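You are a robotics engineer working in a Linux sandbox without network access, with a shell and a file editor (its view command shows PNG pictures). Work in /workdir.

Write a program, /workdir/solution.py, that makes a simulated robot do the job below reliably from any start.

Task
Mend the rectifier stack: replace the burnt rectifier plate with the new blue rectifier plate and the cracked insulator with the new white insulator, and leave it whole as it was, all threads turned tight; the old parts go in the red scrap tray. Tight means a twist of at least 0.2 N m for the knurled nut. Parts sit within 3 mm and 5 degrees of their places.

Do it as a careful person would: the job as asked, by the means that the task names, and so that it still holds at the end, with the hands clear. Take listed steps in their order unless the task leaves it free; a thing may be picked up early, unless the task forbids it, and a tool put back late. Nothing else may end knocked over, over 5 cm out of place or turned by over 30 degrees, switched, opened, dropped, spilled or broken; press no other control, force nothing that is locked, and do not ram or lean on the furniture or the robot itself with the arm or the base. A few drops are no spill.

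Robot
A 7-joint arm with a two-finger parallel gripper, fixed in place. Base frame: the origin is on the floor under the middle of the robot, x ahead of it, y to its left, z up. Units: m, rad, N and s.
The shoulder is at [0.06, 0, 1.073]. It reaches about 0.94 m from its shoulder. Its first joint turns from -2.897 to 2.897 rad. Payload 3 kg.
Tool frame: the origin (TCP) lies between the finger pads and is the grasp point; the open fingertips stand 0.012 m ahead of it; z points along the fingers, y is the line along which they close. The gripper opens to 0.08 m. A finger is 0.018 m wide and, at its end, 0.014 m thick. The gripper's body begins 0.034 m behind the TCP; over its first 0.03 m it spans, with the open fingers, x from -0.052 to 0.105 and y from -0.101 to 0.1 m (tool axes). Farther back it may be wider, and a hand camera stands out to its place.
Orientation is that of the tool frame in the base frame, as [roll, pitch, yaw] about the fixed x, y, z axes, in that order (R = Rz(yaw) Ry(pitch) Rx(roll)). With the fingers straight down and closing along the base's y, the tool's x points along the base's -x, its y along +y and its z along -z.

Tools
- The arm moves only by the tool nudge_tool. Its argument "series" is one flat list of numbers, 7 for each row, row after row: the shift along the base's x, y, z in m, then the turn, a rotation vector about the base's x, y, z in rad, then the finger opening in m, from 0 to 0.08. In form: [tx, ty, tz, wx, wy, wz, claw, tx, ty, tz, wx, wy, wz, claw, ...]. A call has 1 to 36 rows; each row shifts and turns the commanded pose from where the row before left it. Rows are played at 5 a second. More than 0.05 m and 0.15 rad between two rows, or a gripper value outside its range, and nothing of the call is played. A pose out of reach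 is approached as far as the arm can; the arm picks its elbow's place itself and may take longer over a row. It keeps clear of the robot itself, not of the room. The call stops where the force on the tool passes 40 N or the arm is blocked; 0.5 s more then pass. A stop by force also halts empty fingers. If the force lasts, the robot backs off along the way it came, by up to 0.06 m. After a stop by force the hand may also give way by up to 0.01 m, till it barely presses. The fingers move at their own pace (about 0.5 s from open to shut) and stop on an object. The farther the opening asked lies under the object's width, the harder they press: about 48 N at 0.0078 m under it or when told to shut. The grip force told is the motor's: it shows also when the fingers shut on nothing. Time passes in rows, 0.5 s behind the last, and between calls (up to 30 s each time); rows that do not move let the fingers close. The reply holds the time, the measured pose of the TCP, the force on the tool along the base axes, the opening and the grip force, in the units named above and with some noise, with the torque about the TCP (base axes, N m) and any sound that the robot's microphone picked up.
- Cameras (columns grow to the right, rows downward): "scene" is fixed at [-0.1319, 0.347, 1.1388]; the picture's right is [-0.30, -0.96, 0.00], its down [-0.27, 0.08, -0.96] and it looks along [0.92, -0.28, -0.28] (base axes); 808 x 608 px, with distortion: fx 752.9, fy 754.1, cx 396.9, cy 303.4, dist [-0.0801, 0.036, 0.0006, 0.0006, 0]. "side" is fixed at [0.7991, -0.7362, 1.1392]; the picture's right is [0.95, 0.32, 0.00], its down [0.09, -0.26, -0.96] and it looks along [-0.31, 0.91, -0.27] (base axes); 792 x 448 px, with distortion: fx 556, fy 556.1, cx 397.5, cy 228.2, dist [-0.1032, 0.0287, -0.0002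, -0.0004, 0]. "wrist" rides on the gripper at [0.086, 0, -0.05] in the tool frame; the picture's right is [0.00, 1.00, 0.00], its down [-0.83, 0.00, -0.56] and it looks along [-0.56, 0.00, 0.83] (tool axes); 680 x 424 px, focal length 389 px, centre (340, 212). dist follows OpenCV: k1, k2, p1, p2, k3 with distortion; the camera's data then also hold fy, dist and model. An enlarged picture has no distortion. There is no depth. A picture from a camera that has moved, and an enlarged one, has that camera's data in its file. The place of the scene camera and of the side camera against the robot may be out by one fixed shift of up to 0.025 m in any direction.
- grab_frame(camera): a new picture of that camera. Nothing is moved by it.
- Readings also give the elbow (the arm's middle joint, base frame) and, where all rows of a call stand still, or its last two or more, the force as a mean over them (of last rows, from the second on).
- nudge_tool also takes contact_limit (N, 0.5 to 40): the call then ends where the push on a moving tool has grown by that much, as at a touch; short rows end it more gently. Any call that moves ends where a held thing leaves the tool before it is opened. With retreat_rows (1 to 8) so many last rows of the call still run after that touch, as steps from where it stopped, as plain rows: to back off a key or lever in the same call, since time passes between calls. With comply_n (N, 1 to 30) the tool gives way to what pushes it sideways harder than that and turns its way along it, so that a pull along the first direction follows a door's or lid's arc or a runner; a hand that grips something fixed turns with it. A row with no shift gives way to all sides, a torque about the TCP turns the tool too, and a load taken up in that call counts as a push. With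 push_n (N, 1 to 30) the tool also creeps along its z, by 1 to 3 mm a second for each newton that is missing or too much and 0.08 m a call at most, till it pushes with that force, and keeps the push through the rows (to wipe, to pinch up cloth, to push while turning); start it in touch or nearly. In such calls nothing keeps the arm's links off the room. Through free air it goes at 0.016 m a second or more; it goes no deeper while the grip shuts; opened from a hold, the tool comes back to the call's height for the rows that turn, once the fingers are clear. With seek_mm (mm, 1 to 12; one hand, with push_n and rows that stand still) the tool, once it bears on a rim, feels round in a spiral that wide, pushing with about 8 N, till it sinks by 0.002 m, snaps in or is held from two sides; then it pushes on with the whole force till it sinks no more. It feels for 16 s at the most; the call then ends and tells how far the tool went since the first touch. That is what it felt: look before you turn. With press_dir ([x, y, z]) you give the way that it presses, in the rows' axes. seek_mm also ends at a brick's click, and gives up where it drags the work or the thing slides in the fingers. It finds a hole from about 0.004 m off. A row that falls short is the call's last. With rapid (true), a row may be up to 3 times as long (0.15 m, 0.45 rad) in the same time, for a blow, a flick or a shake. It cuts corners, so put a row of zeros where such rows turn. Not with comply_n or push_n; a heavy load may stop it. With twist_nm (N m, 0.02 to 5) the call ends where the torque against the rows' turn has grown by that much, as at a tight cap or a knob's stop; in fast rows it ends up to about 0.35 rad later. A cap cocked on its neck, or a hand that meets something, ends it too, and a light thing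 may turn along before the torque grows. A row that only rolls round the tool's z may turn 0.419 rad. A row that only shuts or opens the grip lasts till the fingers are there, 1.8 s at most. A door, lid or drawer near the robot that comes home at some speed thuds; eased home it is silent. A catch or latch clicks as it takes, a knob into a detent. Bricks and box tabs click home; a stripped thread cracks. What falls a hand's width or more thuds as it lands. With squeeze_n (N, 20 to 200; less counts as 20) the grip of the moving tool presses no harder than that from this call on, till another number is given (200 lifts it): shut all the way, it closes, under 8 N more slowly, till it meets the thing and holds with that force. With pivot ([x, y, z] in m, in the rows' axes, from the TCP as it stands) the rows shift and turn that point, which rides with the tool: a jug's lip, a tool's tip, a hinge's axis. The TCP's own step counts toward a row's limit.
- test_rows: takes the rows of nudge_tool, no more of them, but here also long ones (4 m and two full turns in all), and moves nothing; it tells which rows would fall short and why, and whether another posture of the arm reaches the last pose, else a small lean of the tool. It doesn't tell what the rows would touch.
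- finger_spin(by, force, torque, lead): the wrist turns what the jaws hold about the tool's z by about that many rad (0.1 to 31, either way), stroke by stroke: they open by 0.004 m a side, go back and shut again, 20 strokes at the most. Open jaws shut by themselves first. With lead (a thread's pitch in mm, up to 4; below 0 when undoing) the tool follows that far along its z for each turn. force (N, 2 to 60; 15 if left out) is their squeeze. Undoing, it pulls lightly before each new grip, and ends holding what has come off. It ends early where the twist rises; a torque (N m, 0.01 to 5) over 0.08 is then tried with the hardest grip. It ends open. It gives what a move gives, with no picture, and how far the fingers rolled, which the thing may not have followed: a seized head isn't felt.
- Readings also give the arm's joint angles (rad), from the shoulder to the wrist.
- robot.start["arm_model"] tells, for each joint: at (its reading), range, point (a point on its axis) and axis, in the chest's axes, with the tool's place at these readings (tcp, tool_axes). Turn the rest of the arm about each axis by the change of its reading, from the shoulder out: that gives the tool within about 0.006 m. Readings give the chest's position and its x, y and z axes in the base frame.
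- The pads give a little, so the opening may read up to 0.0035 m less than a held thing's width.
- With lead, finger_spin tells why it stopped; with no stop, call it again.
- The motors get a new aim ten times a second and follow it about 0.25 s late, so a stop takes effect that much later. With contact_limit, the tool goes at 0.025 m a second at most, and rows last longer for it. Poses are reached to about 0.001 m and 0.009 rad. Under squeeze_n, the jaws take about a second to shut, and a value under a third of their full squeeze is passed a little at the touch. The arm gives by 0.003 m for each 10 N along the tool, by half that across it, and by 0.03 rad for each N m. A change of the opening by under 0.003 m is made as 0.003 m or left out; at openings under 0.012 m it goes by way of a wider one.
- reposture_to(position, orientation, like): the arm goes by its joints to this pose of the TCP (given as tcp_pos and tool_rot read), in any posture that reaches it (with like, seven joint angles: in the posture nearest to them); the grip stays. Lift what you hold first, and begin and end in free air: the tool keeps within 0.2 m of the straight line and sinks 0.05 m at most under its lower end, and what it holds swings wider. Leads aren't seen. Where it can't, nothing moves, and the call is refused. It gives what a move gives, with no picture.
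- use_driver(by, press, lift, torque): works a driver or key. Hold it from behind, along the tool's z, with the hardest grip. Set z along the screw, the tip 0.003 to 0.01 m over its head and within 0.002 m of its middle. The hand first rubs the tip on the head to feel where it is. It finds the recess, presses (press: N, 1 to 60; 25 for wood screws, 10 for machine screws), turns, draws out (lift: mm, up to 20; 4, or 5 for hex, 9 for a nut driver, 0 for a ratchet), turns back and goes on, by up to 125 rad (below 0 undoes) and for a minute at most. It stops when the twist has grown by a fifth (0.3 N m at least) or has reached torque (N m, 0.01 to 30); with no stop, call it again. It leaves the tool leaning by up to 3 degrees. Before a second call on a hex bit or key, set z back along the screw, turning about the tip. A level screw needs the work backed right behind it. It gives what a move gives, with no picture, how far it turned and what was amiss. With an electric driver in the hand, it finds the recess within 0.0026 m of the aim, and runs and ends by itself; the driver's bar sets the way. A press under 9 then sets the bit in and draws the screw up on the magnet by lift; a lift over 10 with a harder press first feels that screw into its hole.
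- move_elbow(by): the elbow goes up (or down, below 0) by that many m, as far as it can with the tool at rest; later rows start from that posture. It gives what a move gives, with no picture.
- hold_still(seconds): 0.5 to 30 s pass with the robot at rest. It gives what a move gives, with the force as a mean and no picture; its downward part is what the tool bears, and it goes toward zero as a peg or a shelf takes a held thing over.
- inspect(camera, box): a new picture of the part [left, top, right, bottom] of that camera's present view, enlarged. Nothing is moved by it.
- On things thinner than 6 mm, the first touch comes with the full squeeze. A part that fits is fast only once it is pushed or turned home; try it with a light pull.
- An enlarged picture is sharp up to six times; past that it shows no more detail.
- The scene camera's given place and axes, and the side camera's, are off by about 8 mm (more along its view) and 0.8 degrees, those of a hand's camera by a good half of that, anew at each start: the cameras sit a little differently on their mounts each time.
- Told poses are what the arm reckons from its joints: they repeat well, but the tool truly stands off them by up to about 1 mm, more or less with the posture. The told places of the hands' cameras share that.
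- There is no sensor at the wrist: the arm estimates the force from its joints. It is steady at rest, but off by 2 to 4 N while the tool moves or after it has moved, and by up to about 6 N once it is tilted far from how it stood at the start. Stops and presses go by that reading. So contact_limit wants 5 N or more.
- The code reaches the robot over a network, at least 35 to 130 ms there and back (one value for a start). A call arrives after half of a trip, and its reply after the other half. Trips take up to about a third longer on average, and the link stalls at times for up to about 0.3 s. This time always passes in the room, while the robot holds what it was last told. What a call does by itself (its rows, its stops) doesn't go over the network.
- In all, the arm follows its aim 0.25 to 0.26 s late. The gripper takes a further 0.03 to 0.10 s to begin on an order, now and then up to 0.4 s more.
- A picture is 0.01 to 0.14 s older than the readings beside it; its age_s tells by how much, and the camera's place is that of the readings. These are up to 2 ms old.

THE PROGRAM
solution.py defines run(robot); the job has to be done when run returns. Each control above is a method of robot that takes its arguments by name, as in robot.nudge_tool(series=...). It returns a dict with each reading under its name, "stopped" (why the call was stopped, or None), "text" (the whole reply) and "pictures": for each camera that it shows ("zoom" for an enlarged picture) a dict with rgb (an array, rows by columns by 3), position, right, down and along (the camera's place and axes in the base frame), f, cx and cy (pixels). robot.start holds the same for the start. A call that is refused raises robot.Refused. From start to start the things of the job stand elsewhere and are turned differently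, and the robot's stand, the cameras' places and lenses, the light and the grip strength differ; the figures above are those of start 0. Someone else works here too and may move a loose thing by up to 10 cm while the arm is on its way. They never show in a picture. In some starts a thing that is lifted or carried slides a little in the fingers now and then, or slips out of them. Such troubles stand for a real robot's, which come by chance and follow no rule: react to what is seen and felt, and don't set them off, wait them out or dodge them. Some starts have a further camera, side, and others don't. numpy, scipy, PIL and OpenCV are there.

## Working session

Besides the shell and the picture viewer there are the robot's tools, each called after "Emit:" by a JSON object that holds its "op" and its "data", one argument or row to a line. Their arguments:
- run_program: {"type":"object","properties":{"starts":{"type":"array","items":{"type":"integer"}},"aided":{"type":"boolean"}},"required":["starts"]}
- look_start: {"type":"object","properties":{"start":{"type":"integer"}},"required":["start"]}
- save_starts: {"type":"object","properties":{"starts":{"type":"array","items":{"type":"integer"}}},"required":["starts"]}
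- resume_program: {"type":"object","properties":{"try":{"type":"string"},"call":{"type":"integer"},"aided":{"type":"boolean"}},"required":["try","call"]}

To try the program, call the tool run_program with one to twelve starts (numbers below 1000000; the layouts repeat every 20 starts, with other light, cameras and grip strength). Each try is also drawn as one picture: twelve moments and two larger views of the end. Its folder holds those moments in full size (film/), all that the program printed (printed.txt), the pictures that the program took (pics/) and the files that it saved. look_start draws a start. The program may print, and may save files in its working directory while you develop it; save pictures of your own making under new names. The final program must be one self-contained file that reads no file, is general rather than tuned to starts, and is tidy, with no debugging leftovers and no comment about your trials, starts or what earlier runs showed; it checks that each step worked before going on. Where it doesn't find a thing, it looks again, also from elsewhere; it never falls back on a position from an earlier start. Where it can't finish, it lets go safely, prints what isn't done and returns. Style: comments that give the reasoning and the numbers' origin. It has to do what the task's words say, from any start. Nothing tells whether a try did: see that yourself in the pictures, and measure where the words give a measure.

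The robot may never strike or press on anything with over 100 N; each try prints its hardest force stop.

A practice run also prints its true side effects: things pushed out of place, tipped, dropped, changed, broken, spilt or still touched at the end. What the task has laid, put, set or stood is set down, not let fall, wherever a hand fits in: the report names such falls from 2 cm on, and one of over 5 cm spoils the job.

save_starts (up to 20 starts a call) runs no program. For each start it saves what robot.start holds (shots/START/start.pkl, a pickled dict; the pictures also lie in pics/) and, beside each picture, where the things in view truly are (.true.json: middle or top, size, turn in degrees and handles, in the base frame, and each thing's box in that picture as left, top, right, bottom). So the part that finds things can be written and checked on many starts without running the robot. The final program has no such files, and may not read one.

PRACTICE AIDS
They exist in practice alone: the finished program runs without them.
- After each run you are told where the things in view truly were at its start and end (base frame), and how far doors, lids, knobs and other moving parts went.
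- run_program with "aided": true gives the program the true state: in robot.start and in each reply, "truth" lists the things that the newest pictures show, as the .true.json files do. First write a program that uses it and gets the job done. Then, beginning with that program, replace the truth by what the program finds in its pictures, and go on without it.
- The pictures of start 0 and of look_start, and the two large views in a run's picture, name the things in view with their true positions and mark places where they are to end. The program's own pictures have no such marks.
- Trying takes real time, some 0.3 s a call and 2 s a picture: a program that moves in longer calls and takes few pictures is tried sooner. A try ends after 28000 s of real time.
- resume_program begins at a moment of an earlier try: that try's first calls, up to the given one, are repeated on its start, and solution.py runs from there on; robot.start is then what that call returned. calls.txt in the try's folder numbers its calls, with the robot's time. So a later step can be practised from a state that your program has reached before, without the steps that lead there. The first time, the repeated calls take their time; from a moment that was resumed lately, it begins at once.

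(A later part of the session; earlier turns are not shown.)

```bash
cd /workdir; python3 -c "
import json,pickle,numpy as np
for s in range(20):
    d=pickle.load(open(f'shots/{s}/start.pkl','rb'))
    th={}
    for c in ['scene','side','wrist']:
        try: T=json.load(open(f'shots/{s}/pics/000_{c}.true.json'))['things']
        except: continue
        for t in T: th[(t['name'],tuple(t.get('centre',t.get('top'))))]=t
    print('==',s,d['tcp_pos'],d['tool_rot'],d['chest position'],d['joint angles'],{c:(p['position'].tolist(),p['rgb'].shape[:2],p['f']) for c,p in d['pictures'].items()})
    L=sorted(th.values(),key=lambda t:t.get('centre',t.get('top'))[2])
    for t in L: print('   ',t['name'],t.get('centre',t.get('top')),t['size'],t['yaw'],t.get('foot_top_z'))
"; python3 -c "
import cv2,scipy,numpy,PIL;print(cv2.__version__,scipy.__version__,numpy.__version__)"; python3 -c "import torch"; python3 -c "import mujoco"; python3 -c "import matplotlib"; python3 -c "import sklearn"; which gcc
```

```text
== 0 [0.321, -0.1937, 1.0778] [-3.142, 0.0, 3.142] [-0.0001, 0.0, 1.0731] [-0.344, -0.75, -0.267, 2.707, -0.195, 1.175, -0.464] {'scene': ([-0.1319, 0.347, 1.1388], (608, 808), 752.9), 'wrist': ([0.2353, -0.1939, 1.1282], (424, 680), 388.9), 'side': ([0.7991, -0.7362, 1.1392], (448, 792), 556.0)}
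    blue rectifier plate [0.603, -0.027, 0.744] [0.054, 0.054, 0.009] -74.0 [0.74, 0.749]
    white insulator [0.519, 0.23, 0.744] [0.03, 0.029, 0.008] -104.0 [0.74, 0.748]
    scrap [0.799, 0.007, 0.744] [0.094, 0.154] -45.0 None
    black terminal lug [0.701, 0.114, 0.772] [0.049, 0.021, 0.008] -135.0 [0.768, 0.776]
    blue rectifier plate [0.711, 0.124, 0.78] [0.054, 0.054, 0.009] -45.0 [0.776, 0.785]
    copper spacer [0.711, 0.124, 0.789] [0.022, 0.021, 0.008] -45.0 [0.785, 0.793]
    blue rectifier plate [0.711, 0.124, 0.797] [0.054, 0.054, 0.009] -45.0 [0.793, 0.802]
    copper spacer [0.711, 0.124, 0.806] [0.022, 0.021, 0.008] -45.0 [0.802, 0.81]
    burnt rectifier plate [0.711, 0.124, 0.814] [0.054, 0.054, 0.009] -45.0 [0.81, 0.819]
    copper spacer [0.711, 0.124, 0.823] [0.022, 0.021, 0.008] -45.0 [0.819, 0.827]
    blue rectifier plate [0.711, 0.124, 0.831] [0.054, 0.054, 0.009] -45.0 [0.827, 0.836]
    red terminal lug [0.701, 0.114, 0.84] [0.049, 0.021, 0.008] -135.0 [0.836, 0.844]
    cracked insulator [0.711, 0.124, 0.848] [0.03, 0.029, 0.008] -45.0 [0.844, 0.852]
    knurled nut [0.711, 0.124, 0.859] [0.025, 0.024, 0.015] -45.0 [0.852, 0.867]
== 1 [-0.0666, 0.4215, 1.125] [-3.14, 0.0, -3.142] [-0.0001, -0.0, 1.073] [1.297, -0.417, 0.501, 2.309, 0.209, 1.213, 1.686] {'scene': ([0.9893, 0.1203, 1.1684], (608, 808), 720.8), 'wrist': ([-0.1527, 0.4209, 1.1751], (424, 680), 388.9), 'side': ([1.5503, -0.2316, 1.5436], (448, 792), 556.0)}
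    blue rectifier plate [0.362, 0.446, 0.744] [0.054, 0.054, 0.009] -49.0 [0.74, 0.749]
    white insulator [0.331, 0.542, 0.744] [0.03, 0.029, 0.008] -106.0 [0.74, 0.748]
    scrap [0.61, 0.62, 0.744] [0.094, 0.154] 0.0 None
    black terminal lug [0.465, 0.626, 0.772] [0.049, 0.021, 0.008] -90.0 [0.768, 0.776]
    blue rectifier plate [0.465, 0.64, 0.78] [0.054, 0.054, 0.009] 0.0 [0.776, 0.785]
    copper spacer [0.465, 0.64, 0.789] [0.022, 0.021, 0.008] 0.0 [0.785, 0.793]
    blue rectifier plate [0.465, 0.64, 0.797] [0.054, 0.054, 0.009] 0.0 [0.793, 0.802]
    copper spacer [0.465, 0.64, 0.806] [0.022, 0.021, 0.008] 0.0 [0.802, 0.81]
    burnt rectifier plate [0.465, 0.64, 0.814] [0.054, 0.054, 0.009] 0.0 [0.81, 0.819]
    copper spacer [0.465, 0.64, 0.823] [0.022, 0.021, 0.008] 0.0 [0.819, 0.827]
    blue rectifier plate [0.465, 0.64, 0.831] [0.054, 0.054, 0.009] 0.0 [0.827, 0.836]
    red terminal lug [0.465, 0.626, 0.84] [0.049, 0.021, 0.008] -90.0 [0.836, 0.844]
    cracked insulator [0.465, 0.64, 0.848] [0.03, 0.029, 0.008] 0.0 [0.844, 0.852]
    knurled nut [0.465, 0.64, 0.859] [0.025, 0.024, 0.015] 0.0 [0.852, 0.867]
== 2 [0.445, 0.1155, 1.0491] [3.141, 0.0, 3.142] [0.0001, -0.0, 1.073] [0.257, -0.421, 0.033, 2.564, 0.016, 0.998, 0.278] {'scene': ([0.9032, -0.528, 1.0987], (608, 808), 729.4), 'wrist': ([0.3581, 0.1151, 1.0999], (424, 680), 388.9), 'side': ([-0.3105, 0.4708, 1.3367], (448, 792), 556.0)}
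    blue rectifier plate [0.539, 0.079, 0.744] [0.054, 0.054, 0.009] -100.0 [0.74, 0.749]
    white insulator [0.472, 0.225, 0.744] [0.03, 0.029, 0.008] 177.0 [0.74, 0.748]
    scrap [0.764, 0.042, 0.744] [0.094, 0.154] -45.0 None
    red scrap tray [0.764, 0.042, 0.754] [0.1, 0.16, 0.028] -45.0 [0.74, 0.768]
    black terminal lug [0.666, 0.15, 0.772] [0.049, 0.021, 0.008] -135.0 [0.768, 0.776]
    blue rectifier plate [0.675, 0.159, 0.78] [0.054, 0.054, 0.009] -45.0 [0.776, 0.785]
    copper spacer [0.675, 0.159, 0.789] [0.022, 0.021, 0.008] -45.0 [0.785, 0.793]
    blue rectifier plate [0.675, 0.159, 0.797] [0.054, 0.054, 0.009] -45.0 [0.793, 0.802]
    grey power unit [0.647, 0.187, 0.802] [0.16, 0.095, 0.124] -45.0 [0.74, 0.864]
    copper spacer [0.675, 0.159, 0.806] [0.022, 0.021, 0.008] -45.0 [0.802, 0.81]
    burnt rectifier plate [0.675, 0.159, 0.814] [0.054, 0.054, 0.009] -45.0 [0.81, 0.819]
    copper spacer [0.675, 0.159, 0.823] [0.022, 0.021, 0.008] -45.0 [0.819, 0.827]
    blue rectifier plate [0.675, 0.159, 0.831] [0.054, 0.054, 0.009] -45.0 [0.827, 0.836]
    red terminal lug [0.666, 0.15, 0.84] [0.049, 0.021, 0.008] -135.0 [0.836, 0.844]
    cracked insulator [0.675, 0.159, 0.848] [0.03, 0.029, 0.008] -45.0 [0.844, 0.852]
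    knurled nut [0.675, 0.159, 0.859] [0.025, 0.024, 0.015] -45.0 [0.852, 0.867]
== 3 [0.5014, -0.0438, 1.0524] [3.142, -0.002, 3.141] [0.0, -0.0001, 1.0729] [-0.075, -0.29, -0.023, 2.436, -0.007, 0.997, -0.093] {'scene': ([0.9393, -0.4777, 1.1057], (608, 808), 745.7), 'wrist': ([0.4147, -0.0434, 1.1031], (424, 680), 388.9), 'side': ([-0.0954, 0.2933, 1.1052], (448, 792), 522.4)}
    blue rectifier plate [0.448, 0.106, 0.744] [0.054, 0.054, 0.009] -81.0 [0.74, 0.749]
    white insulator [0.584, 0.071, 0.744] [0.03, 0.029, 0.008] 14.0 [0.74, 0.748]
    scrap [0.728, 0.078, 0.744] [0.094, 0.154] -45.0 None
    round red badge [0.7, -0.169, 0.747] [0.038, 0.038, 0.014] 55.0 [0.74, 0.754]
    red scrap tray [0.728, 0.078, 0.754] [0.1, 0.16, 0.028] -45.0 [0.74, 0.768]
    black terminal lug [0.63, 0.185, 0.772] [0.049, 0.021, 0.008] -135.0 [0.768, 0.776]
    blue rectifier plate [0.64, 0.195, 0.78] [0.054, 0.054, 0.009] -45.0 [0.776, 0.785]
    copper spacer [0.64, 0.195, 0.789] [0.022, 0.021, 0.008] -45.0 [0.785, 0.793]
    blue rectifier plate [0.64, 0.195, 0.797] [0.054, 0.054, 0.009] -45.0 [0.793, 0.802]
    copper spacer [0.64, 0.195, 0.806] [0.022, 0.021, 0.008] -45.0 [0.802, 0.81]
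    burnt rectifier plate [0.64, 0.195, 0.814] [0.054, 0.054, 0.009] -45.0 [0.81, 0.819]
    copper spacer [0.64, 0.195, 0.823] [0.022, 0.021, 0.008] -45.0 [0.819, 0.827]
    blue rectifier plate [0.64, 0.195, 0.831] [0.054, 0.054, 0.009] -45.0 [0.827, 0.836]
    red terminal lug [0.63, 0.185, 0.84] [0.049, 0.021, 0.008] -135.0 [0.836, 0.844]
    cracked insulator [0.64, 0.195, 0.848] [0.03, 0.029, 0.008] -45.0 [0.844, 0.852]
    knurled nut [0.64, 0.195, 0.859] [0.025, 0.024, 0.015] -45.0 [0.852, 0.867]
== 4 [0.4116, -0.169, 1.0298] [3.142, -0.002, 3.138] [-0.0001, 0.0002, 1.073] [-0.169, -0.449, -0.272, 2.625, -0.143, 0.956, -0.33] {'scene': ([1.0488, -0.4846, 1.1537], (608, 808), 670.9), 'wrist': ([0.3261, -0.1692, 1.0804], (424, 680), 388.9), 'side': ([-0.5263, 0.2381, 1.2497], (448, 792), 556.0)}
    blue rectifier plate [0.5, 0.203, 0.744] [0.054, 0.054, 0.009] 68.0 [0.74, 0.749]
    white insulator [0.563, 0.338, 0.744] [0.03, 0.029, 0.008] 89.0 [0.74, 0.748]
    scrap [0.799, 0.148, 0.744] [0.094, 0.154] -45.0 None
    black terminal lug [0.701, 0.256, 0.772] [0.049, 0.021, 0.008] -135.0 [0.768, 0.776]
    blue rectifier plate [0.711, 0.265, 0.78] [0.054, 0.054, 0.009] -45.0 [0.776, 0.785]
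    copper spacer [0.711, 0.265, 0.789] [0.022, 0.021, 0.008] -45.0 [0.785, 0.793]
    blue rectifier plate [0.711, 0.265, 0.797] [0.054, 0.054, 0.009] -45.0 [0.793, 0.802]
    copper spacer [0.711, 0.265, 0.806] [0.022, 0.021, 0.008] -45.0 [0.802, 0.81]
    burnt rectifier plate [0.711, 0.265, 0.814] [0.054, 0.054, 0.009] -45.0 [0.81, 0.819]
    copper spacer [0.711, 0.265, 0.823] [0.022, 0.021, 0.008] -45.0 [0.819, 0.827]
    blue rectifier plate [0.711, 0.265, 0.831] [0.054, 0.054, 0.009] -45.0 [0.827, 0.836]
    red terminal lug [0.701, 0.256, 0.84] [0.049, 0.021, 0.008] -135.0 [0.836, 0.844]
    cracked insulator [0.711, 0.265, 0.848] [0.03, 0.029, 0.008] -45.0 [0.844, 0.852]
    knurled nut [0.711, 0.265, 0.859] [0.025, 0.024, 0.015] -45.0 [0.852, 0.867]
== 5 [0.5448, 0.0128, 1.0708] [-3.142, 0.0, 3.141] [-0.0001, -0.0002, 1.073] [0.026, -0.183, 0.002, 2.279, 0.0, 1.047, 0.026] {'scene': ([-0.0052, -0.962, 1.1485], (608, 808), 743.4), 'wrist': ([0.4584, 0.0135, 1.1214], (424, 680), 388.9), 'side': ([0.0655, 0.3519, 1.1837], (448, 792), 556.0)}
    blue rectifier plate [0.36, -0.505, 0.744] [0.054, 0.054, 0.009] 42.0 [0.74, 0.749]
    white insulator [0.433, -0.483, 0.744] [0.03, 0.029, 0.008] -161.0 [0.74, 0.748]
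    scrap [0.52, -0.61, 0.744] [0.094, 0.154] -90.0 None
    black terminal lug [0.526, -0.465, 0.772] [0.049, 0.021, 0.008] 180.0 [0.768, 0.776]
    blue rectifier plate [0.54, -0.465, 0.78] [0.054, 0.054, 0.009] -90.0 [0.776, 0.785]
    copper spacer [0.54, -0.465, 0.789] [0.022, 0.021, 0.008] -90.0 [0.785, 0.793]
    blue rectifier plate [0.54, -0.465, 0.797] [0.054, 0.054, 0.009] -90.0 [0.793, 0.802]
    copper spacer [0.54, -0.465, 0.806] [0.022, 0.021, 0.008] -90.0 [0.802, 0.81]
    burnt rectifier plate [0.54, -0.465, 0.814] [0.054, 0.054, 0.009] -90.0 [0.81, 0.819]
    copper spacer [0.54, -0.465, 0.823] [0.022, 0.021, 0.008] -90.0 [0.819, 0.827]
    blue rectifier plate [0.54, -0.465, 0.831] [0.054, 0.054, 0.009] -90.0 [0.827, 0.836]
    red terminal lug [0.526, -0.465, 0.84] [0.049, 0.021, 0.008] 180.0 [0.836, 0.844]
    cracked insulator [0.54, -0.465, 0.848] [0.03, 0.029, 0.008] -90.0 [0.844, 0.852]
    knurled nut [0.54, -0.465, 0.859] [0.025, 0.024, 0.015] -90.0 [0.852, 0.867]
== 6 [0.4099, 0.2595, 1.0632] [3.142, 0.0, -3.14] [-0.0001, 0.0002, 1.0731] [0.604, -0.328, 0.033, 2.443, 0.012, 1.025, 0.627] {'scene': ([0.6758, -0.5392, 1.0726], (608, 808), 752.9), 'wrist': ([0.3231, 0.2596, 1.1136], (424, 680), 388.9), 'side': ([0.0365, 0.5297, 1.073], (448, 792), 556.0)}
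    blue rectifier plate [0.721, 0.156, 0.744] [0.054, 0.054, 0.009] -50.0 [0.74, 0.749]
    white insulator [0.598, 0.175, 0.744] [0.03, 0.029, 0.008] -68.0 [0.74, 0.748]
    scrap [0.905, 0.113, 0.744] [0.094, 0.154] -45.0 None
    black terminal lug [0.807, 0.221, 0.772] [0.049, 0.021, 0.008] -135.0 [0.768, 0.776]
    blue rectifier plate [0.817, 0.23, 0.78] [0.054, 0.054, 0.009] -45.0 [0.776, 0.785]
    copper spacer [0.817, 0.23, 0.789] [0.022, 0.021, 0.008] -45.0 [0.785, 0.793]
    blue rectifier plate [0.817, 0.23, 0.797] [0.054, 0.054, 0.009] -45.0 [0.793, 0.802]
    copper spacer [0.817, 0.23, 0.806] [0.022, 0.021, 0.008] -45.0 [0.802, 0.81]
    burnt rectifier plate [0.817, 0.23, 0.814] [0.054, 0.054, 0.009] -45.0 [0.81, 0.819]
    copper spacer [0.817, 0.23, 0.823] [0.022, 0.021, 0.008] -45.0 [0.819, 0.827]
    blue rectifier plate [0.817, 0.23, 0.831] [0.054, 0.054, 0.009] -45.0 [0.827, 0.836]
    red terminal lug [0.807, 0.221, 0.84] [0.049, 0.021, 0.008] -135.0 [0.836, 0.844]
    cracked insulator [0.817, 0.23, 0.848] [0.03, 0.029, 0.008] -45.0 [0.844, 0.852]
    knurled nut [0.817, 0.23, 0.859] [0.025, 0.024, 0.015] -45.0 [0.852, 0.867]
== 7 [0.4219, -0.0034, 1.0794] [3.142, 0.0, 3.141] [-0.0, -0.0002, 1.073] [0.005, -0.59, -0.014, 2.616, -0.009, 1.114, -0.002] {'scene': ([-0.041, 0.3805, 1.0631], (608, 808), 752.9), 'wrist': ([0.3362, -0.0028, 1.1298], (424, 680), 388.9), 'side': ([0.5805, -0.9171, 1.2728], (448, 792), 556.0)}
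    blue rectifier plate [0.611, 0.29, 0.744] [0.054, 0.054, 0.009] -26.0 [0.74, 0.749]
    white insulator [0.583, 0.217, 0.744] [0.03, 0.029, 0.008] 16.0 [0.74, 0.748]
    scrap [0.603, 0.063, 0.744] [0.094, 0.154] -138.0 None
    red scrap tray [0.603, 0.063, 0.754] [0.1, 0.16, 0.028] -138.0 [0.74, 0.768]
    black terminal lug [0.701, 0.114, 0.772] [0.049, 0.021, 0.008] -135.0 [0.768, 0.776]
    blue rectifier plate [0.711, 0.124, 0.78] [0.054, 0.054, 0.009] -45.0 [0.776, 0.785]
    copper spacer [0.711, 0.124, 0.789] [0.022, 0.021, 0.008] -45.0 [0.785, 0.793]
    blue rectifier plate [0.711, 0.124, 0.797] [0.054, 0.054, 0.009] -45.0 [0.793, 0.802]
    grey power unit [0.682, 0.152, 0.802] [0.16, 0.095, 0.124] -45.0 [0.74, 0.864]
    copper spacer [0.711, 0.124, 0.806] [0.022, 0.021, 0.008] -45.0 [0.802, 0.81]
    burnt rectifier plate [0.711, 0.124, 0.814] [0.054, 0.054, 0.009] -45.0 [0.81, 0.819]
    copper spacer [0.711, 0.124, 0.823] [0.022, 0.021, 0.008] -45.0 [0.819, 0.827]
    blue rectifier plate [0.711, 0.124, 0.831] [0.054, 0.054, 0.009] -45.0 [0.827, 0.836]
    red terminal lug [0.701, 0.114, 0.84] [0.049, 0.021, 0.008] -135.0 [0.836, 0.844]
    cracked insulator [0.711, 0.124, 0.848] [0.03, 0.029, 0.008] -45.0 [0.844, 0.852]
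    knurled nut [0.711, 0.124, 0.859] [0.025, 0.024, 0.015] -45.0 [0.852, 0.867]
== 8 [0.419, 0.0973, 1.0572] [3.142, -0.002, 3.14] [-0.0001, -0.0001, 1.0731] [0.25, -0.531, 0.014, 2.632, 0.009, 1.042, 0.258] {'scene': ([0.9651, -0.5777, 1.0377], (608, 808), 752.9), 'wrist': ([0.3326, 0.0969, 1.1077], (424, 680), 388.9), 'side': ([-0.3801, 0.4036, 1.0876], (448, 792), 556.0)}
    blue rectifier plate [0.506, 0.035, 0.744] [0.054, 0.054, 0.009] 116.0 [0.74, 0.749]
    white insulator [0.556, 0.25, 0.744] [0.03, 0.029, 0.008] -20.0 [0.74, 0.748]
    scrap [0.799, 0.007, 0.744] [0.094, 0.154] -45.0 None
    black terminal lug [0.701, 0.114, 0.772] [0.049, 0.021, 0.008] -135.0 [0.768, 0.776]
    blue rectifier plate [0.711, 0.124, 0.78] [0.054, 0.054, 0.009] -45.0 [0.776, 0.785]
    copper spacer [0.711, 0.124, 0.789] [0.022, 0.021, 0.008] -45.0 [0.785, 0.793]
    blue rectifier plate [0.711, 0.124, 0.797] [0.054, 0.054, 0.009] -45.0 [0.793, 0.802]
    grey power unit [0.682, 0.152, 0.802] [0.16, 0.095, 0.124] -45.0 [0.74, 0.864]
    copper spacer [0.711, 0.124, 0.806] [0.022, 0.021, 0.008] -45.0 [0.802, 0.81]
    burnt rectifier plate [0.711, 0.124, 0.814] [0.054, 0.054, 0.009] -45.0 [0.81, 0.819]
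    copper spacer [0.711, 0.124, 0.823] [0.022, 0.021, 0.008] -45.0 [0.819, 0.827]
    blue rectifier plate [0.711, 0.124, 0.831] [0.054, 0.054, 0.009] -45.0 [0.827, 0.836]
    red terminal lug [0.701, 0.114, 0.84] [0.049, 0.021, 0.008] -135.0 [0.836, 0.844]
    cracked insulator [0.711, 0.124, 0.848] [0.03, 0.029, 0.008] -45.0 [0.844, 0.852]
    knurled nut [0.711, 0.124, 0.859] [0.025, 0.024, 0.015] -45.0 [0.852, 0.867]
== 9 [0.5146, -0.1201, 1.0634] [3.141, 0.0, -3.142] [0.0, -0.0001, 1.0729] [0.134, -0.239, -0.375, 2.337, -0.101, 1.028, -0.18] {'scene': ([0.5009, -0.0874, 1.6517], (608, 808), 752.9), 'wrist': ([0.4285, -0.1205, 1.1138], (424, 680), 388.9), 'side': ([-0.3175, 0.3665, 1.346], (448, 792), 556.0)}
    blue rectifier plate [0.674, 0.006, 0.744] [0.054, 0.054, 0.009] -140.0 [0.74, 0.749]
    white insulator [0.641, 0.291, 0.744] [0.03, 0.029, 0.008] 20.0 [0.74, 0.748]
    scrap [0.834, 0.042, 0.744] [0.094, 0.154] -45.0 None
    round red badge [0.806, -0.205, 0.747] [0.038, 0.038, 0.014] 55.0 [0.74, 0.754]
    black terminal lug [0.736, 0.15, 0.772] [0.049, 0.021, 0.008] -135.0 [0.768, 0.776]
    blue rectifier plate [0.746, 0.159, 0.78] [0.054, 0.054, 0.009] -45.0 [0.776, 0.785]
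    copper spacer [0.746, 0.159, 0.789] [0.022, 0.021, 0.008] -45.0 [0.785, 0.793]
    blue rectifier plate [0.746, 0.159, 0.797] [0.054, 0.054, 0.009] -45.0 [0.793, 0.802]
< truncated lines 152-165 >
... copper spacer [0.711, 0.194, 0.789] [0.022, 0.021, 0.008] -45.0 [0.785, 0.793]
    blue rectifier plate [0.711, 0.194, 0.797] [0.054, 0.054, 0.009] -45.0 [0.793, 0.802]
    grey power unit [0.682, 0.223, 0.802] [0.16, 0.095, 0.124] -45.0 [0.74, 0.864]
    copper spacer [0.711, 0.194, 0.806] [0.022, 0.021, 0.008] -45.0 [0.802, 0.81]
    burnt rectifier plate [0.711, 0.194, 0.814] [0.054, 0.054, 0.009] -45.0 [0.81, 0.819]
    copper spacer [0.711, 0.194, 0.823] [0.022, 0.021, 0.008] -45.0 [0.819, 0.827]
    blue rectifier plate [0.711, 0.194, 0.831] [0.054, 0.054, 0.009] -45.0 [0.827, 0.836]
    red terminal lug [0.701, 0.185, 0.84] [0.049, 0.021, 0.008] -135.0 [0.836, 0.844]
    cracked insulator [0.711, 0.194, 0.848] [0.03, 0.029, 0.008] -45.0 [0.844, 0.852]
    knurled nut [0.711, 0.194, 0.859] [0.025, 0.024, 0.015] -45.0 [0.852, 0.867]
== 11 [0.4353, 0.1993, 1.0853] [3.141, 0.0, -3.14] [0.0002, -0.0001, 1.0728] [0.483, -0.382, 0.005, 2.435, 0.002, 1.089, 0.485] {'scene': ([0.5884, -0.592, 1.1011], (608, 808), 752.9), 'wrist': ([0.3492, 0.1999, 1.1358], (424, 680), 388.9), 'side': ([-0.439, 0.4498, 1.1817], (448, 792), 556.0)}
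    blue rectifier plate [0.508, 0.004, 0.744] [0.054, 0.054, 0.009] 158.0 [0.74, 0.749]
    white insulator [0.42, 0.233, 0.744] [0.03, 0.029, 0.008] 95.0 [0.74, 0.748]
    scrap [0.693, 0.043, 0.744] [0.094, 0.154] -45.0 None
    black terminal lug [0.595, 0.15, 0.772] [0.049, 0.021, 0.008] -135.0 [0.768, 0.776]
    blue rectifier plate [0.605, 0.159, 0.78] [0.054, 0.054, 0.009] -45.0 [0.776, 0.785]
    copper spacer [0.605, 0.159, 0.789] [0.022, 0.021, 0.008] -45.0 [0.785, 0.793]
    blue rectifier plate [0.605, 0.159, 0.797] [0.054, 0.054, 0.009] -45.0 [0.793, 0.802]
    grey power unit [0.576, 0.188, 0.802] [0.16, 0.095, 0.124] -45.0 [0.74, 0.864]
    copper spacer [0.605, 0.159, 0.806] [0.022, 0.021, 0.008] -45.0 [0.802, 0.81]
    burnt rectifier plate [0.605, 0.159, 0.814] [0.054, 0.054, 0.009] -45.0 [0.81, 0.819]
    copper spacer [0.605, 0.159, 0.823] [0.022, 0.021, 0.008] -45.0 [0.819, 0.827]
    blue rectifier plate [0.605, 0.159, 0.831] [0.054, 0.054, 0.009] -45.0 [0.827, 0.836]
    red terminal lug [0.595, 0.15, 0.84] [0.049, 0.021, 0.008] -135.0 [0.836, 0.844]
    cracked insulator [0.605, 0.159, 0.848] [0.03, 0.029, 0.008] -45.0 [0.844, 0.852]
    knurled nut [0.605, 0.159, 0.859] [0.025, 0.024, 0.015] -45.0 [0.852, 0.867]
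    leaflet [0.735, 0.309, 0.873] [0.42, 0.193, 0.265] -43.0 [0.74, 1.005]
== 12 [0.3906, 0.2179, 1.0822] [-3.141, 0.002, 3.141] [0.0001, -0.0001, 1.0729] [0.581, -0.476, 0.002, 2.522, 0.0, 1.094, 0.581] {'scene': ([-0.2724, 0.6766, 1.2738], (608, 808), 752.9), 'wrist': ([0.3044, 0.2173, 1.1326], (424, 680), 388.9), 'side': ([0.8075, -0.4726, 1.1628], (448, 792), 541.0)}
    blue rectifier plate [0.487, 0.238, 0.744] [0.054, 0.054, 0.009] -44.0 [0.74, 0.749]
    white insulator [0.492, 0.322, 0.744] [0.03, 0.029, 0.008] 38.0 [0.74, 0.748]
    scrap [0.764, 0.113, 0.744] [0.094, 0.154] -45.0 None
    black terminal lug [0.666, 0.221, 0.772] [0.049, 0.021, 0.008] -135.0 [0.768, 0.776]
    blue rectifier plate [0.675, 0.23, 0.78] [0.054, 0.054, 0.009] -45.0 [0.776, 0.785]
    copper spacer [0.675, 0.23, 0.789] [0.022, 0.021, 0.008] -45.0 [0.785, 0.793]
    blue rectifier plate [0.675, 0.23, 0.797] [0.054, 0.054, 0.009] -45.0 [0.793, 0.802]
    grey power unit [0.647, 0.258, 0.802] [0.16, 0.095, 0.124] -45.0 [0.74, 0.864]
    copper spacer [0.675, 0.23, 0.806] [0.022, 0.021, 0.008] -45.0 [0.802, 0.81]
    burnt rectifier plate [0.675, 0.23, 0.814] [0.054, 0.054, 0.009] -45.0 [0.81, 0.819]
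    copper spacer [0.675, 0.23, 0.823] [0.022, 0.021, 0.008] -45.0 [0.819, 0.827]
    blue rectifier plate [0.675, 0.23, 0.831] [0.054, 0.054, 0.009] -45.0 [0.827, 0.836]
    red terminal lug [0.666, 0.221, 0.84] [0.049, 0.021, 0.008] -135.0 [0.836, 0.844]
    cracked insulator [0.675, 0.23, 0.848] [0.03, 0.029, 0.008] -45.0 [0.844, 0.852]
    knurled nut [0.675, 0.23, 0.859] [0.025, 0.024, 0.015] -45.0 [0.852, 0.867]
== 13 [0.2425, 0.4893, 1.1185] [3.141, 0.0, -3.14] [-0.0, 0.0001, 1.073] [1.192, -0.108, 0.021, 2.072, 0.002, 1.178, 1.211] {'scene': ([1.0589, 0.1869, 1.0738], (608, 808), 750.5), 'wrist': ([0.1571, 0.4892, 1.1691], (424, 680), 388.9), 'side': ([-0.2331, 0.3987, 1.1339], (448, 792), 522.3)}
    blue rectifier plate [0.272, 0.652, 0.744] [0.054, 0.054, 0.009] -82.0 [0.74, 0.749]
    white insulator [0.453, 0.547, 0.744] [0.03, 0.029, 0.008] -37.0 [0.74, 0.748]
    scrap [0.61, 0.62, 0.744] [0.094, 0.154] 0.0 None
    black terminal lug [0.465, 0.626, 0.772] [0.049, 0.021, 0.008] -90.0 [0.768, 0.776]
    blue rectifier plate [0.465, 0.64, 0.78] [0.054, 0.054, 0.009] 0.0 [0.776, 0.785]
    copper spacer [0.465, 0.64, 0.789] [0.022, 0.021, 0.008] 0.0 [0.785, 0.793]
    blue rectifier plate [0.465, 0.64, 0.797] [0.054, 0.054, 0.009] 0.0 [0.793, 0.802]
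    grey power unit [0.425, 0.64, 0.802] [0.16, 0.095, 0.124] 0.0 [0.74, 0.864]
    copper spacer [0.465, 0.64, 0.806] [0.022, 0.021, 0.008] 0.0 [0.802, 0.81]
    burnt rectifier plate [0.465, 0.64, 0.814] [0.054, 0.054, 0.009] 0.0 [0.81, 0.819]
    copper spacer [0.465, 0.64, 0.823] [0.022, 0.021, 0.008] 0.0 [0.819, 0.827]
    blue rectifier plate [0.465, 0.64, 0.831] [0.054, 0.054, 0.009] 0.0 [0.827, 0.836]
    red terminal lug [0.465, 0.626, 0.84] [0.049, 0.021, 0.008] -90.0 [0.836, 0.844]
    cracked insulator [0.465, 0.64, 0.848] [0.03, 0.029, 0.008] 0.0 [0.844, 0.852]
    knurled nut [0.465, 0.64, 0.859] [0.025, 0.024, 0.015] 0.0 [0.852, 0.867]
== 14 [0.3566, -0.1532, 1.0337] [-3.141, -0.001, -3.14] [0.0002, 0.0002, 1.073] [-0.464, -0.641, -0.012, 2.773, -0.01, 1.011, -0.469] {'scene': ([0.6532, -1.0475, 1.3241], (608, 808), 752.9), 'wrist': ([0.2705, -0.1536, 1.0842], (424, 680), 388.9), 'side': ([-0.143, 0.2507, 1.2045], (448, 792), 556.0)}
    blue rectifier plate [0.543, 0.269, 0.744] [0.054, 0.054, 0.009] -58.0 [0.74, 0.749]
    white insulator [0.655, -0.051, 0.744] [0.03, 0.029, 0.008] -71.0 [0.74, 0.748]
    scrap [0.799, 0.007, 0.744] [0.094, 0.154] -45.0 None
    black terminal lug [0.701, 0.114, 0.772] [0.049, 0.021, 0.008] -135.0 [0.768, 0.776]
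    blue rectifier plate [0.711, 0.124, 0.78] [0.054, 0.054, 0.009] -45.0 [0.776, 0.785]
    copper spacer [0.711, 0.124, 0.789] [0.022, 0.021, 0.008] -45.0 [0.785, 0.793]
    blue rectifier plate [0.711, 0.124, 0.797] [0.054, 0.054, 0.009] -45.0 [0.793, 0.802]
    copper spacer [0.711, 0.124, 0.806] [0.022, 0.021, 0.008] -45.0 [0.802, 0.81]
    burnt rectifier plate [0.711, 0.124, 0.814] [0.054, 0.054, 0.009] -45.0 [0.81, 0.819]
    copper spacer [0.711, 0.124, 0.823] [0.022, 0.021, 0.008] -45.0 [0.819, 0.827]
    blue rectifier plate [0.711, 0.124, 0.831] [0.054, 0.054, 0.009] -45.0 [0.827, 0.836]
    red terminal lug [0.701, 0.114, 0.84] [0.049, 0.021, 0.008] -135.0 [0.836, 0.844]
    cracked insulator [0.711, 0.124, 0.848] [0.03, 0.029, 0.008] -45.0 [0.844, 0.852]
    knurled nut [0.711, 0.124, 0.859] [0.025, 0.024, 0.015] -45.0 [0.852, 0.867]
== 15 [0.3913, 0.0772, 1.1248] [3.138, -0.003, 3.138] [-0.0002, -0.0002, 1.073] [0.208, -0.693, 0.016, 2.569, 0.016, 1.269, 0.218] {'scene': ([0.7628, -0.965, 1.184], (608, 808), 752.9), 'wrist': ([0.3058, 0.0775, 1.1756], (424, 680), 388.9), 'side': ([-0.3569, 0.3617, 1.2635], (448, 792), 556.0)}
    blue rectifier plate [0.536, 0.238, 0.744] [0.054, 0.054, 0.009] 58.0 [0.74, 0.749]
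    white insulator [0.589, 0.099, 0.744] [0.03, 0.029, 0.008] 48.0 [0.74, 0.748]
    scrap [0.799, 0.007, 0.744] [0.094, 0.154] -45.0 None
    black terminal lug [0.701, 0.114, 0.772] [0.049, 0.021, 0.008] -135.0 [0.768, 0.776]
    blue rectifier plate [0.711, 0.124, 0.78] [0.054, 0.054, 0.009] -45.0 [0.776, 0.785]
    copper spacer [0.711, 0.124, 0.789] [0.022, 0.021, 0.008] -45.0 [0.785, 0.793]
    blue rectifier plate [0.711, 0.124, 0.797] [0.054, 0.054, 0.009] -45.0 [0.793, 0.802]
    copper spacer [0.711, 0.124, 0.806] [0.022, 0.021, 0.008] -45.0 [0.802, 0.81]
    burnt rectifier plate [0.711, 0.124, 0.814] [0.054, 0.054, 0.009] -45.0 [0.81, 0.819]
    copper spacer [0.711, 0.124, 0.823] [0.022, 0.021, 0.008] -45.0 [0.819, 0.827]
    blue rectifier plate [0.711, 0.124, 0.831] [0.054, 0.054, 0.009] -45.0 [0.827, 0.836]
    red terminal lug [0.701, 0.114, 0.84] [0.049, 0.021, 0.008] -135.0 [0.836, 0.844]
    cracked insulator [0.711, 0.124, 0.848] [0.03, 0.029, 0.008] -45.0 [0.844, 0.852]
    knurled nut [0.711, 0.124, 0.859] [0.025, 0.024, 0.015] -45.0 [0.852, 0.867]
== 16 [0.4745, -0.1981, 1.0283] [-3.14, 0.0, -3.141] [0.0001, -0.0001, 1.073] [0.33, -0.29, -0.754, 2.419, -0.244, 0.951, -0.26] {'scene': ([-0.0572, 0.6052, 1.159], (608, 808), 751.5), 'wrist': ([0.3888, -0.1976, 1.0792], (424, 680), 388.9), 'side': ([0.6156, -0.6312, 1.0901], (448, 792), 556.0)}
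    blue rectifier plate [0.532, 0.227, 0.744] [0.054, 0.054, 0.009] 104.0 [0.74, 0.749]
    white insulator [0.366, 0.207, 0.744] [0.03, 0.029, 0.008] 145.0 [0.74, 0.748]
    scrap [0.728, 0.148, 0.744] [0.094, 0.154] -45.0 None
    round red badge [0.7, -0.099, 0.747] [0.038, 0.038, 0.014] 55.0 [0.74, 0.754]
    large brown knob [0.747, -0.146, 0.75] [0.038, 0.036, 0.021] 155.0 [0.74, 0.761]
    black terminal lug [0.63, 0.256, 0.772] [0.049, 0.021, 0.008] -135.0 [0.768, 0.776]
    blue rectifier plate [0.64, 0.265, 0.78] [0.054, 0.054, 0.009] -45.0 [0.776, 0.785]
    copper spacer [0.64, 0.265, 0.789] [0.022, 0.021, 0.008] -45.0 [0.785, 0.793]
    blue rectifier plate [0.64, 0.265, 0.797] [0.054, 0.054, 0.009] -45.0 [0.793, 0.802]
    copper spacer [0.64, 0.265, 0.806] [0.022, 0.021, 0.008] -45.0 [0.802, 0.81]
    burnt rectifier plate [0.64, 0.265, 0.814] [0.054, 0.054, 0.009] -45.0 [0.81, 0.819]
    copper spacer [0.64, 0.265, 0.823] [0.022, 0.021, 0.008] -45.0 [0.819, 0.827]
    blue rectifier plate [0.64, 0.265, 0.831] [0.054, 0.054, 0.009] -45.0 [0.827, 0.836]
    red terminal lug [0.63, 0.256, 0.84] [0.049, 0.021, 0.008] -135.0 [0.836, 0.844]
    cracked insulator [0.64, 0.265, 0.848] [0.03, 0.029, 0.008] -45.0 [0.844, 0.852]
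    knurled nut [0.64, 0.265, 0.859] [0.025, 0.024, 0.015] -45.0 [0.852, 0.867]
== 17 [0.4681, 0.1074, 1.0332] [-3.142, 0.0, -3.14] [0.0002, -0.0, 1.073] [0.25, -0.333, 0.007, 2.531, 0.002, 0.942, 0.255] {'scene': ([1.0897, -0.7784, 1.3158], (608, 808), 752.9), 'wrist': ([0.3822, 0.1083, 1.0838], (424, 680), 388.9), 'side': ([-0.3497, 0.404, 1.1775], (448, 792), 556.0)}
    blue rectifier plate [0.581, 0.062, 0.744] [0.054, 0.054, 0.009] 138.0 [0.74, 0.749]
    white insulator [0.495, 0.18, 0.744] [0.03, 0.029, 0.008] 85.0 [0.74, 0.748]
    scrap [0.764, 0.043, 0.744] [0.094, 0.154] -45.0 None
    red scrap tray [0.764, 0.043, 0.754] [0.1, 0.16, 0.028] -45.0 [0.74, 0.768]
    black terminal lug [0.666, 0.15, 0.772] [0.049, 0.021, 0.008] -135.0 [0.768, 0.776]
    blue rectifier plate [0.675, 0.159, 0.78] [0.054, 0.054, 0.009] -45.0 [0.776, 0.785]
    copper spacer [0.675, 0.159, 0.789] [0.022, 0.021, 0.008] -45.0 [0.785, 0.793]
    blue rectifier plate [0.675, 0.159, 0.797] [0.054, 0.054, 0.009] -45.0 [0.793, 0.802]
    grey power unit [0.647, 0.188, 0.802] [0.16, 0.095, 0.124] -45.0 [0.74, 0.864]
    copper spacer [0.675, 0.159, 0.806] [0.022, 0.021, 0.008] -45.0 [0.802, 0.81]
    burnt rectifier plate [0.675, 0.159, 0.814] [0.054, 0.054, 0.009] -45.0 [0.81, 0.819]
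    copper spacer [0.675, 0.159, 0.823] [0.022, 0.021, 0.008] -45.0 [0.819, 0.827]
    blue rectifier plate [0.675, 0.159, 0.831] [0.054, 0.054, 0.009] -45.0 [0.827, 0.836]
    red terminal lug [0.666, 0.15, 0.84] [0.049, 0.021, 0.008] -135.0 [0.836, 0.844]
    cracked insulator [0.675, 0.159, 0.848] [0.03, 0.029, 0.008] -45.0 [0.844, 0.852]
    knurled nut [0.675, 0.159, 0.859] [0.025, 0.024, 0.015] -45.0 [0.852, 0.867]
== 18 [0.3593, 0.1605, 1.0638] [3.141, 0.0, -3.141] [0.0001, -0.0002, 1.0729] [0.476, -0.656, 0.014, 2.704, 0.009, 1.094, 0.483] {'scene': ([1.0863, -0.7674, 1.1675], (608, 808), 752.9), 'wrist': ([0.2734, 0.1609, 1.1142], (424, 680), 388.9), 'side': ([-0.0526, 0.4787, 1.0928], (448, 792), 544.2)}
    blue rectifier plate [0.604, 0.159, 0.744] [0.054, 0.054, 0.009] 73.0 [0.74, 0.749]
    white insulator [0.507, 0.352, 0.744] [0.03, 0.029, 0.008] -21.0 [0.74, 0.748]
    scrap [0.834, 0.184, 0.744] [0.094, 0.154] -45.0 None
    black terminal lug [0.736, 0.291, 0.772] [0.049, 0.021, 0.008] -135.0 [0.768, 0.776]
    blue rectifier plate [0.746, 0.301, 0.78] [0.054, 0.054, 0.009] -45.0 [0.776, 0.785]
    copper spacer [0.746, 0.301, 0.789] [0.022, 0.021, 0.008] -45.0 [0.785, 0.793]
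    blue rectifier plate [0.746, 0.301, 0.797] [0.054, 0.054, 0.009] -45.0 [0.793, 0.802]
    copper spacer [0.746, 0.301, 0.806] [0.022, 0.021, 0.008] -45.0 [0.802, 0.81]
    burnt rectifier plate [0.746, 0.301, 0.814] [0.054, 0.054, 0.009] -45.0 [0.81, 0.819]
    copper spacer [0.746, 0.301, 0.823] [0.022, 0.021, 0.008] -45.0 [0.819, 0.827]
    blue rectifier plate [0.746, 0.301, 0.831] [0.054, 0.054, 0.009] -45.0 [0.827, 0.836]
    red terminal lug [0.736, 0.291, 0.84] [0.049, 0.021, 0.008] -135.0 [0.836, 0.844]
    cracked insulator [0.746, 0.301, 0.848] [0.03, 0.029, 0.008] -45.0 [0.844, 0.852]
    knurled nut [0.746, 0.301, 0.859] [0.025, 0.024, 0.015] -45.0 [0.852, 0.867]
== 19 [0.4136, 0.0724, 1.0408] [-3.142, 0.0, -3.142] [0.0, 0.0, 1.0729] [0.201, -0.552, 0.002, 2.691, 0.0, 1.0, 0.202] {'scene': ([0.8643, -0.5763, 1.1739], (608, 808), 752.9), 'wrist': ([0.3273, 0.0716, 1.0914], (424, 680), 388.9), 'side': ([0.0618, 0.4705, 1.1725], (448, 792), 506.5)}
    blue rectifier plate [0.516, 0.188, 0.744] [0.054, 0.054, 0.009] -11.0 [0.74, 0.749]
    white insulator [0.639, 0.134, 0.744] [0.03, 0.029, 0.008] 122.0 [0.74, 0.748]
    scrap [0.87, 0.078, 0.744] [0.094, 0.154] -45.0 None
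    black terminal lug [0.772, 0.185, 0.772] [0.049, 0.021, 0.008] -135.0 [0.768, 0.776]
    blue rectifier plate [0.781, 0.194, 0.78] [0.054, 0.054, 0.009] -45.0 [0.776, 0.785]
    copper spacer [0.781, 0.194, 0.789] [0.022, 0.021, 0.008] -45.0 [0.785, 0.793]
    blue rectifier plate [0.781, 0.194, 0.797] [0.054, 0.054, 0.009] -45.0 [0.793, 0.802]
    copper spacer [0.781, 0.194, 0.806] [0.022, 0.021, 0.008] -45.0 [0.802, 0.81]
    burnt rectifier plate [0.781, 0.194, 0.814] [0.054, 0.054, 0.009] -45.0 [0.81, 0.819]
    copper spacer [0.781, 0.194, 0.823] [0.022, 0.021, 0.008] -45.0 [0.819, 0.827]
    blue rectifier plate [0.781, 0.194, 0.831] [0.054, 0.054, 0.009] -45.0 [0.827, 0.836]
    red terminal lug [0.772, 0.185, 0.84] [0.049, 0.021, 0.008] -135.0 [0.836, 0.844]
    cracked insulator [0.781, 0.194, 0.848] [0.03, 0.029, 0.008] -45.0 [0.844, 0.852]
    knurled nut [0.781, 0.194, 0.859] [0.025, 0.024, 0.015] -45.0 [0.852, 0.867]
4.12.0 1.16.1 2.3.5Traceback (most recent call last):
  File "<string>", line 1, in <module>
    import torch
ModuleNotFoundError: No module named 'torch'
Traceback (most recent call last):
  File "<string>", line 1, in <module>
    import matplotlib
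ModuleNotFoundError: No module named 'matplotlib'
Traceback (most recent call last):
  File "<string>", line 1, in <module>
    import sklearn
ModuleNotFoundError: No module named 'sklearn'
which: no gcc in (/usr/local/sbin:/usr/local/bin:/usr/sbin:/usr/bin:/sbin:/bin)
```

```bash
cd /workdir; mkdir -p v; python3 -c "
import cv2,numpy as np
for c in ['scene','side','wrist']:
  for k in range(2):
    ims=[]
    for s in range(10*k,10*k+10):
        im=cv2.imread(f'shots/{s}/pics/000_{c}.png')
        im=cv2.resize(im,(640,430),interpolation=cv2.INTER_AREA)
        cv2.putText(im,str(s),(10,30),0,1,(0,255,255),2)
        ims.append(im)
    ims+= [np.zeros_like(im)]*2
    cv2.imwrite(f'v/{c}{k}.jpg',np.vstack([np.hstack(ims[i*3:i*3+3]) for i in range(4)]))
"
```

```text
(no output)
```

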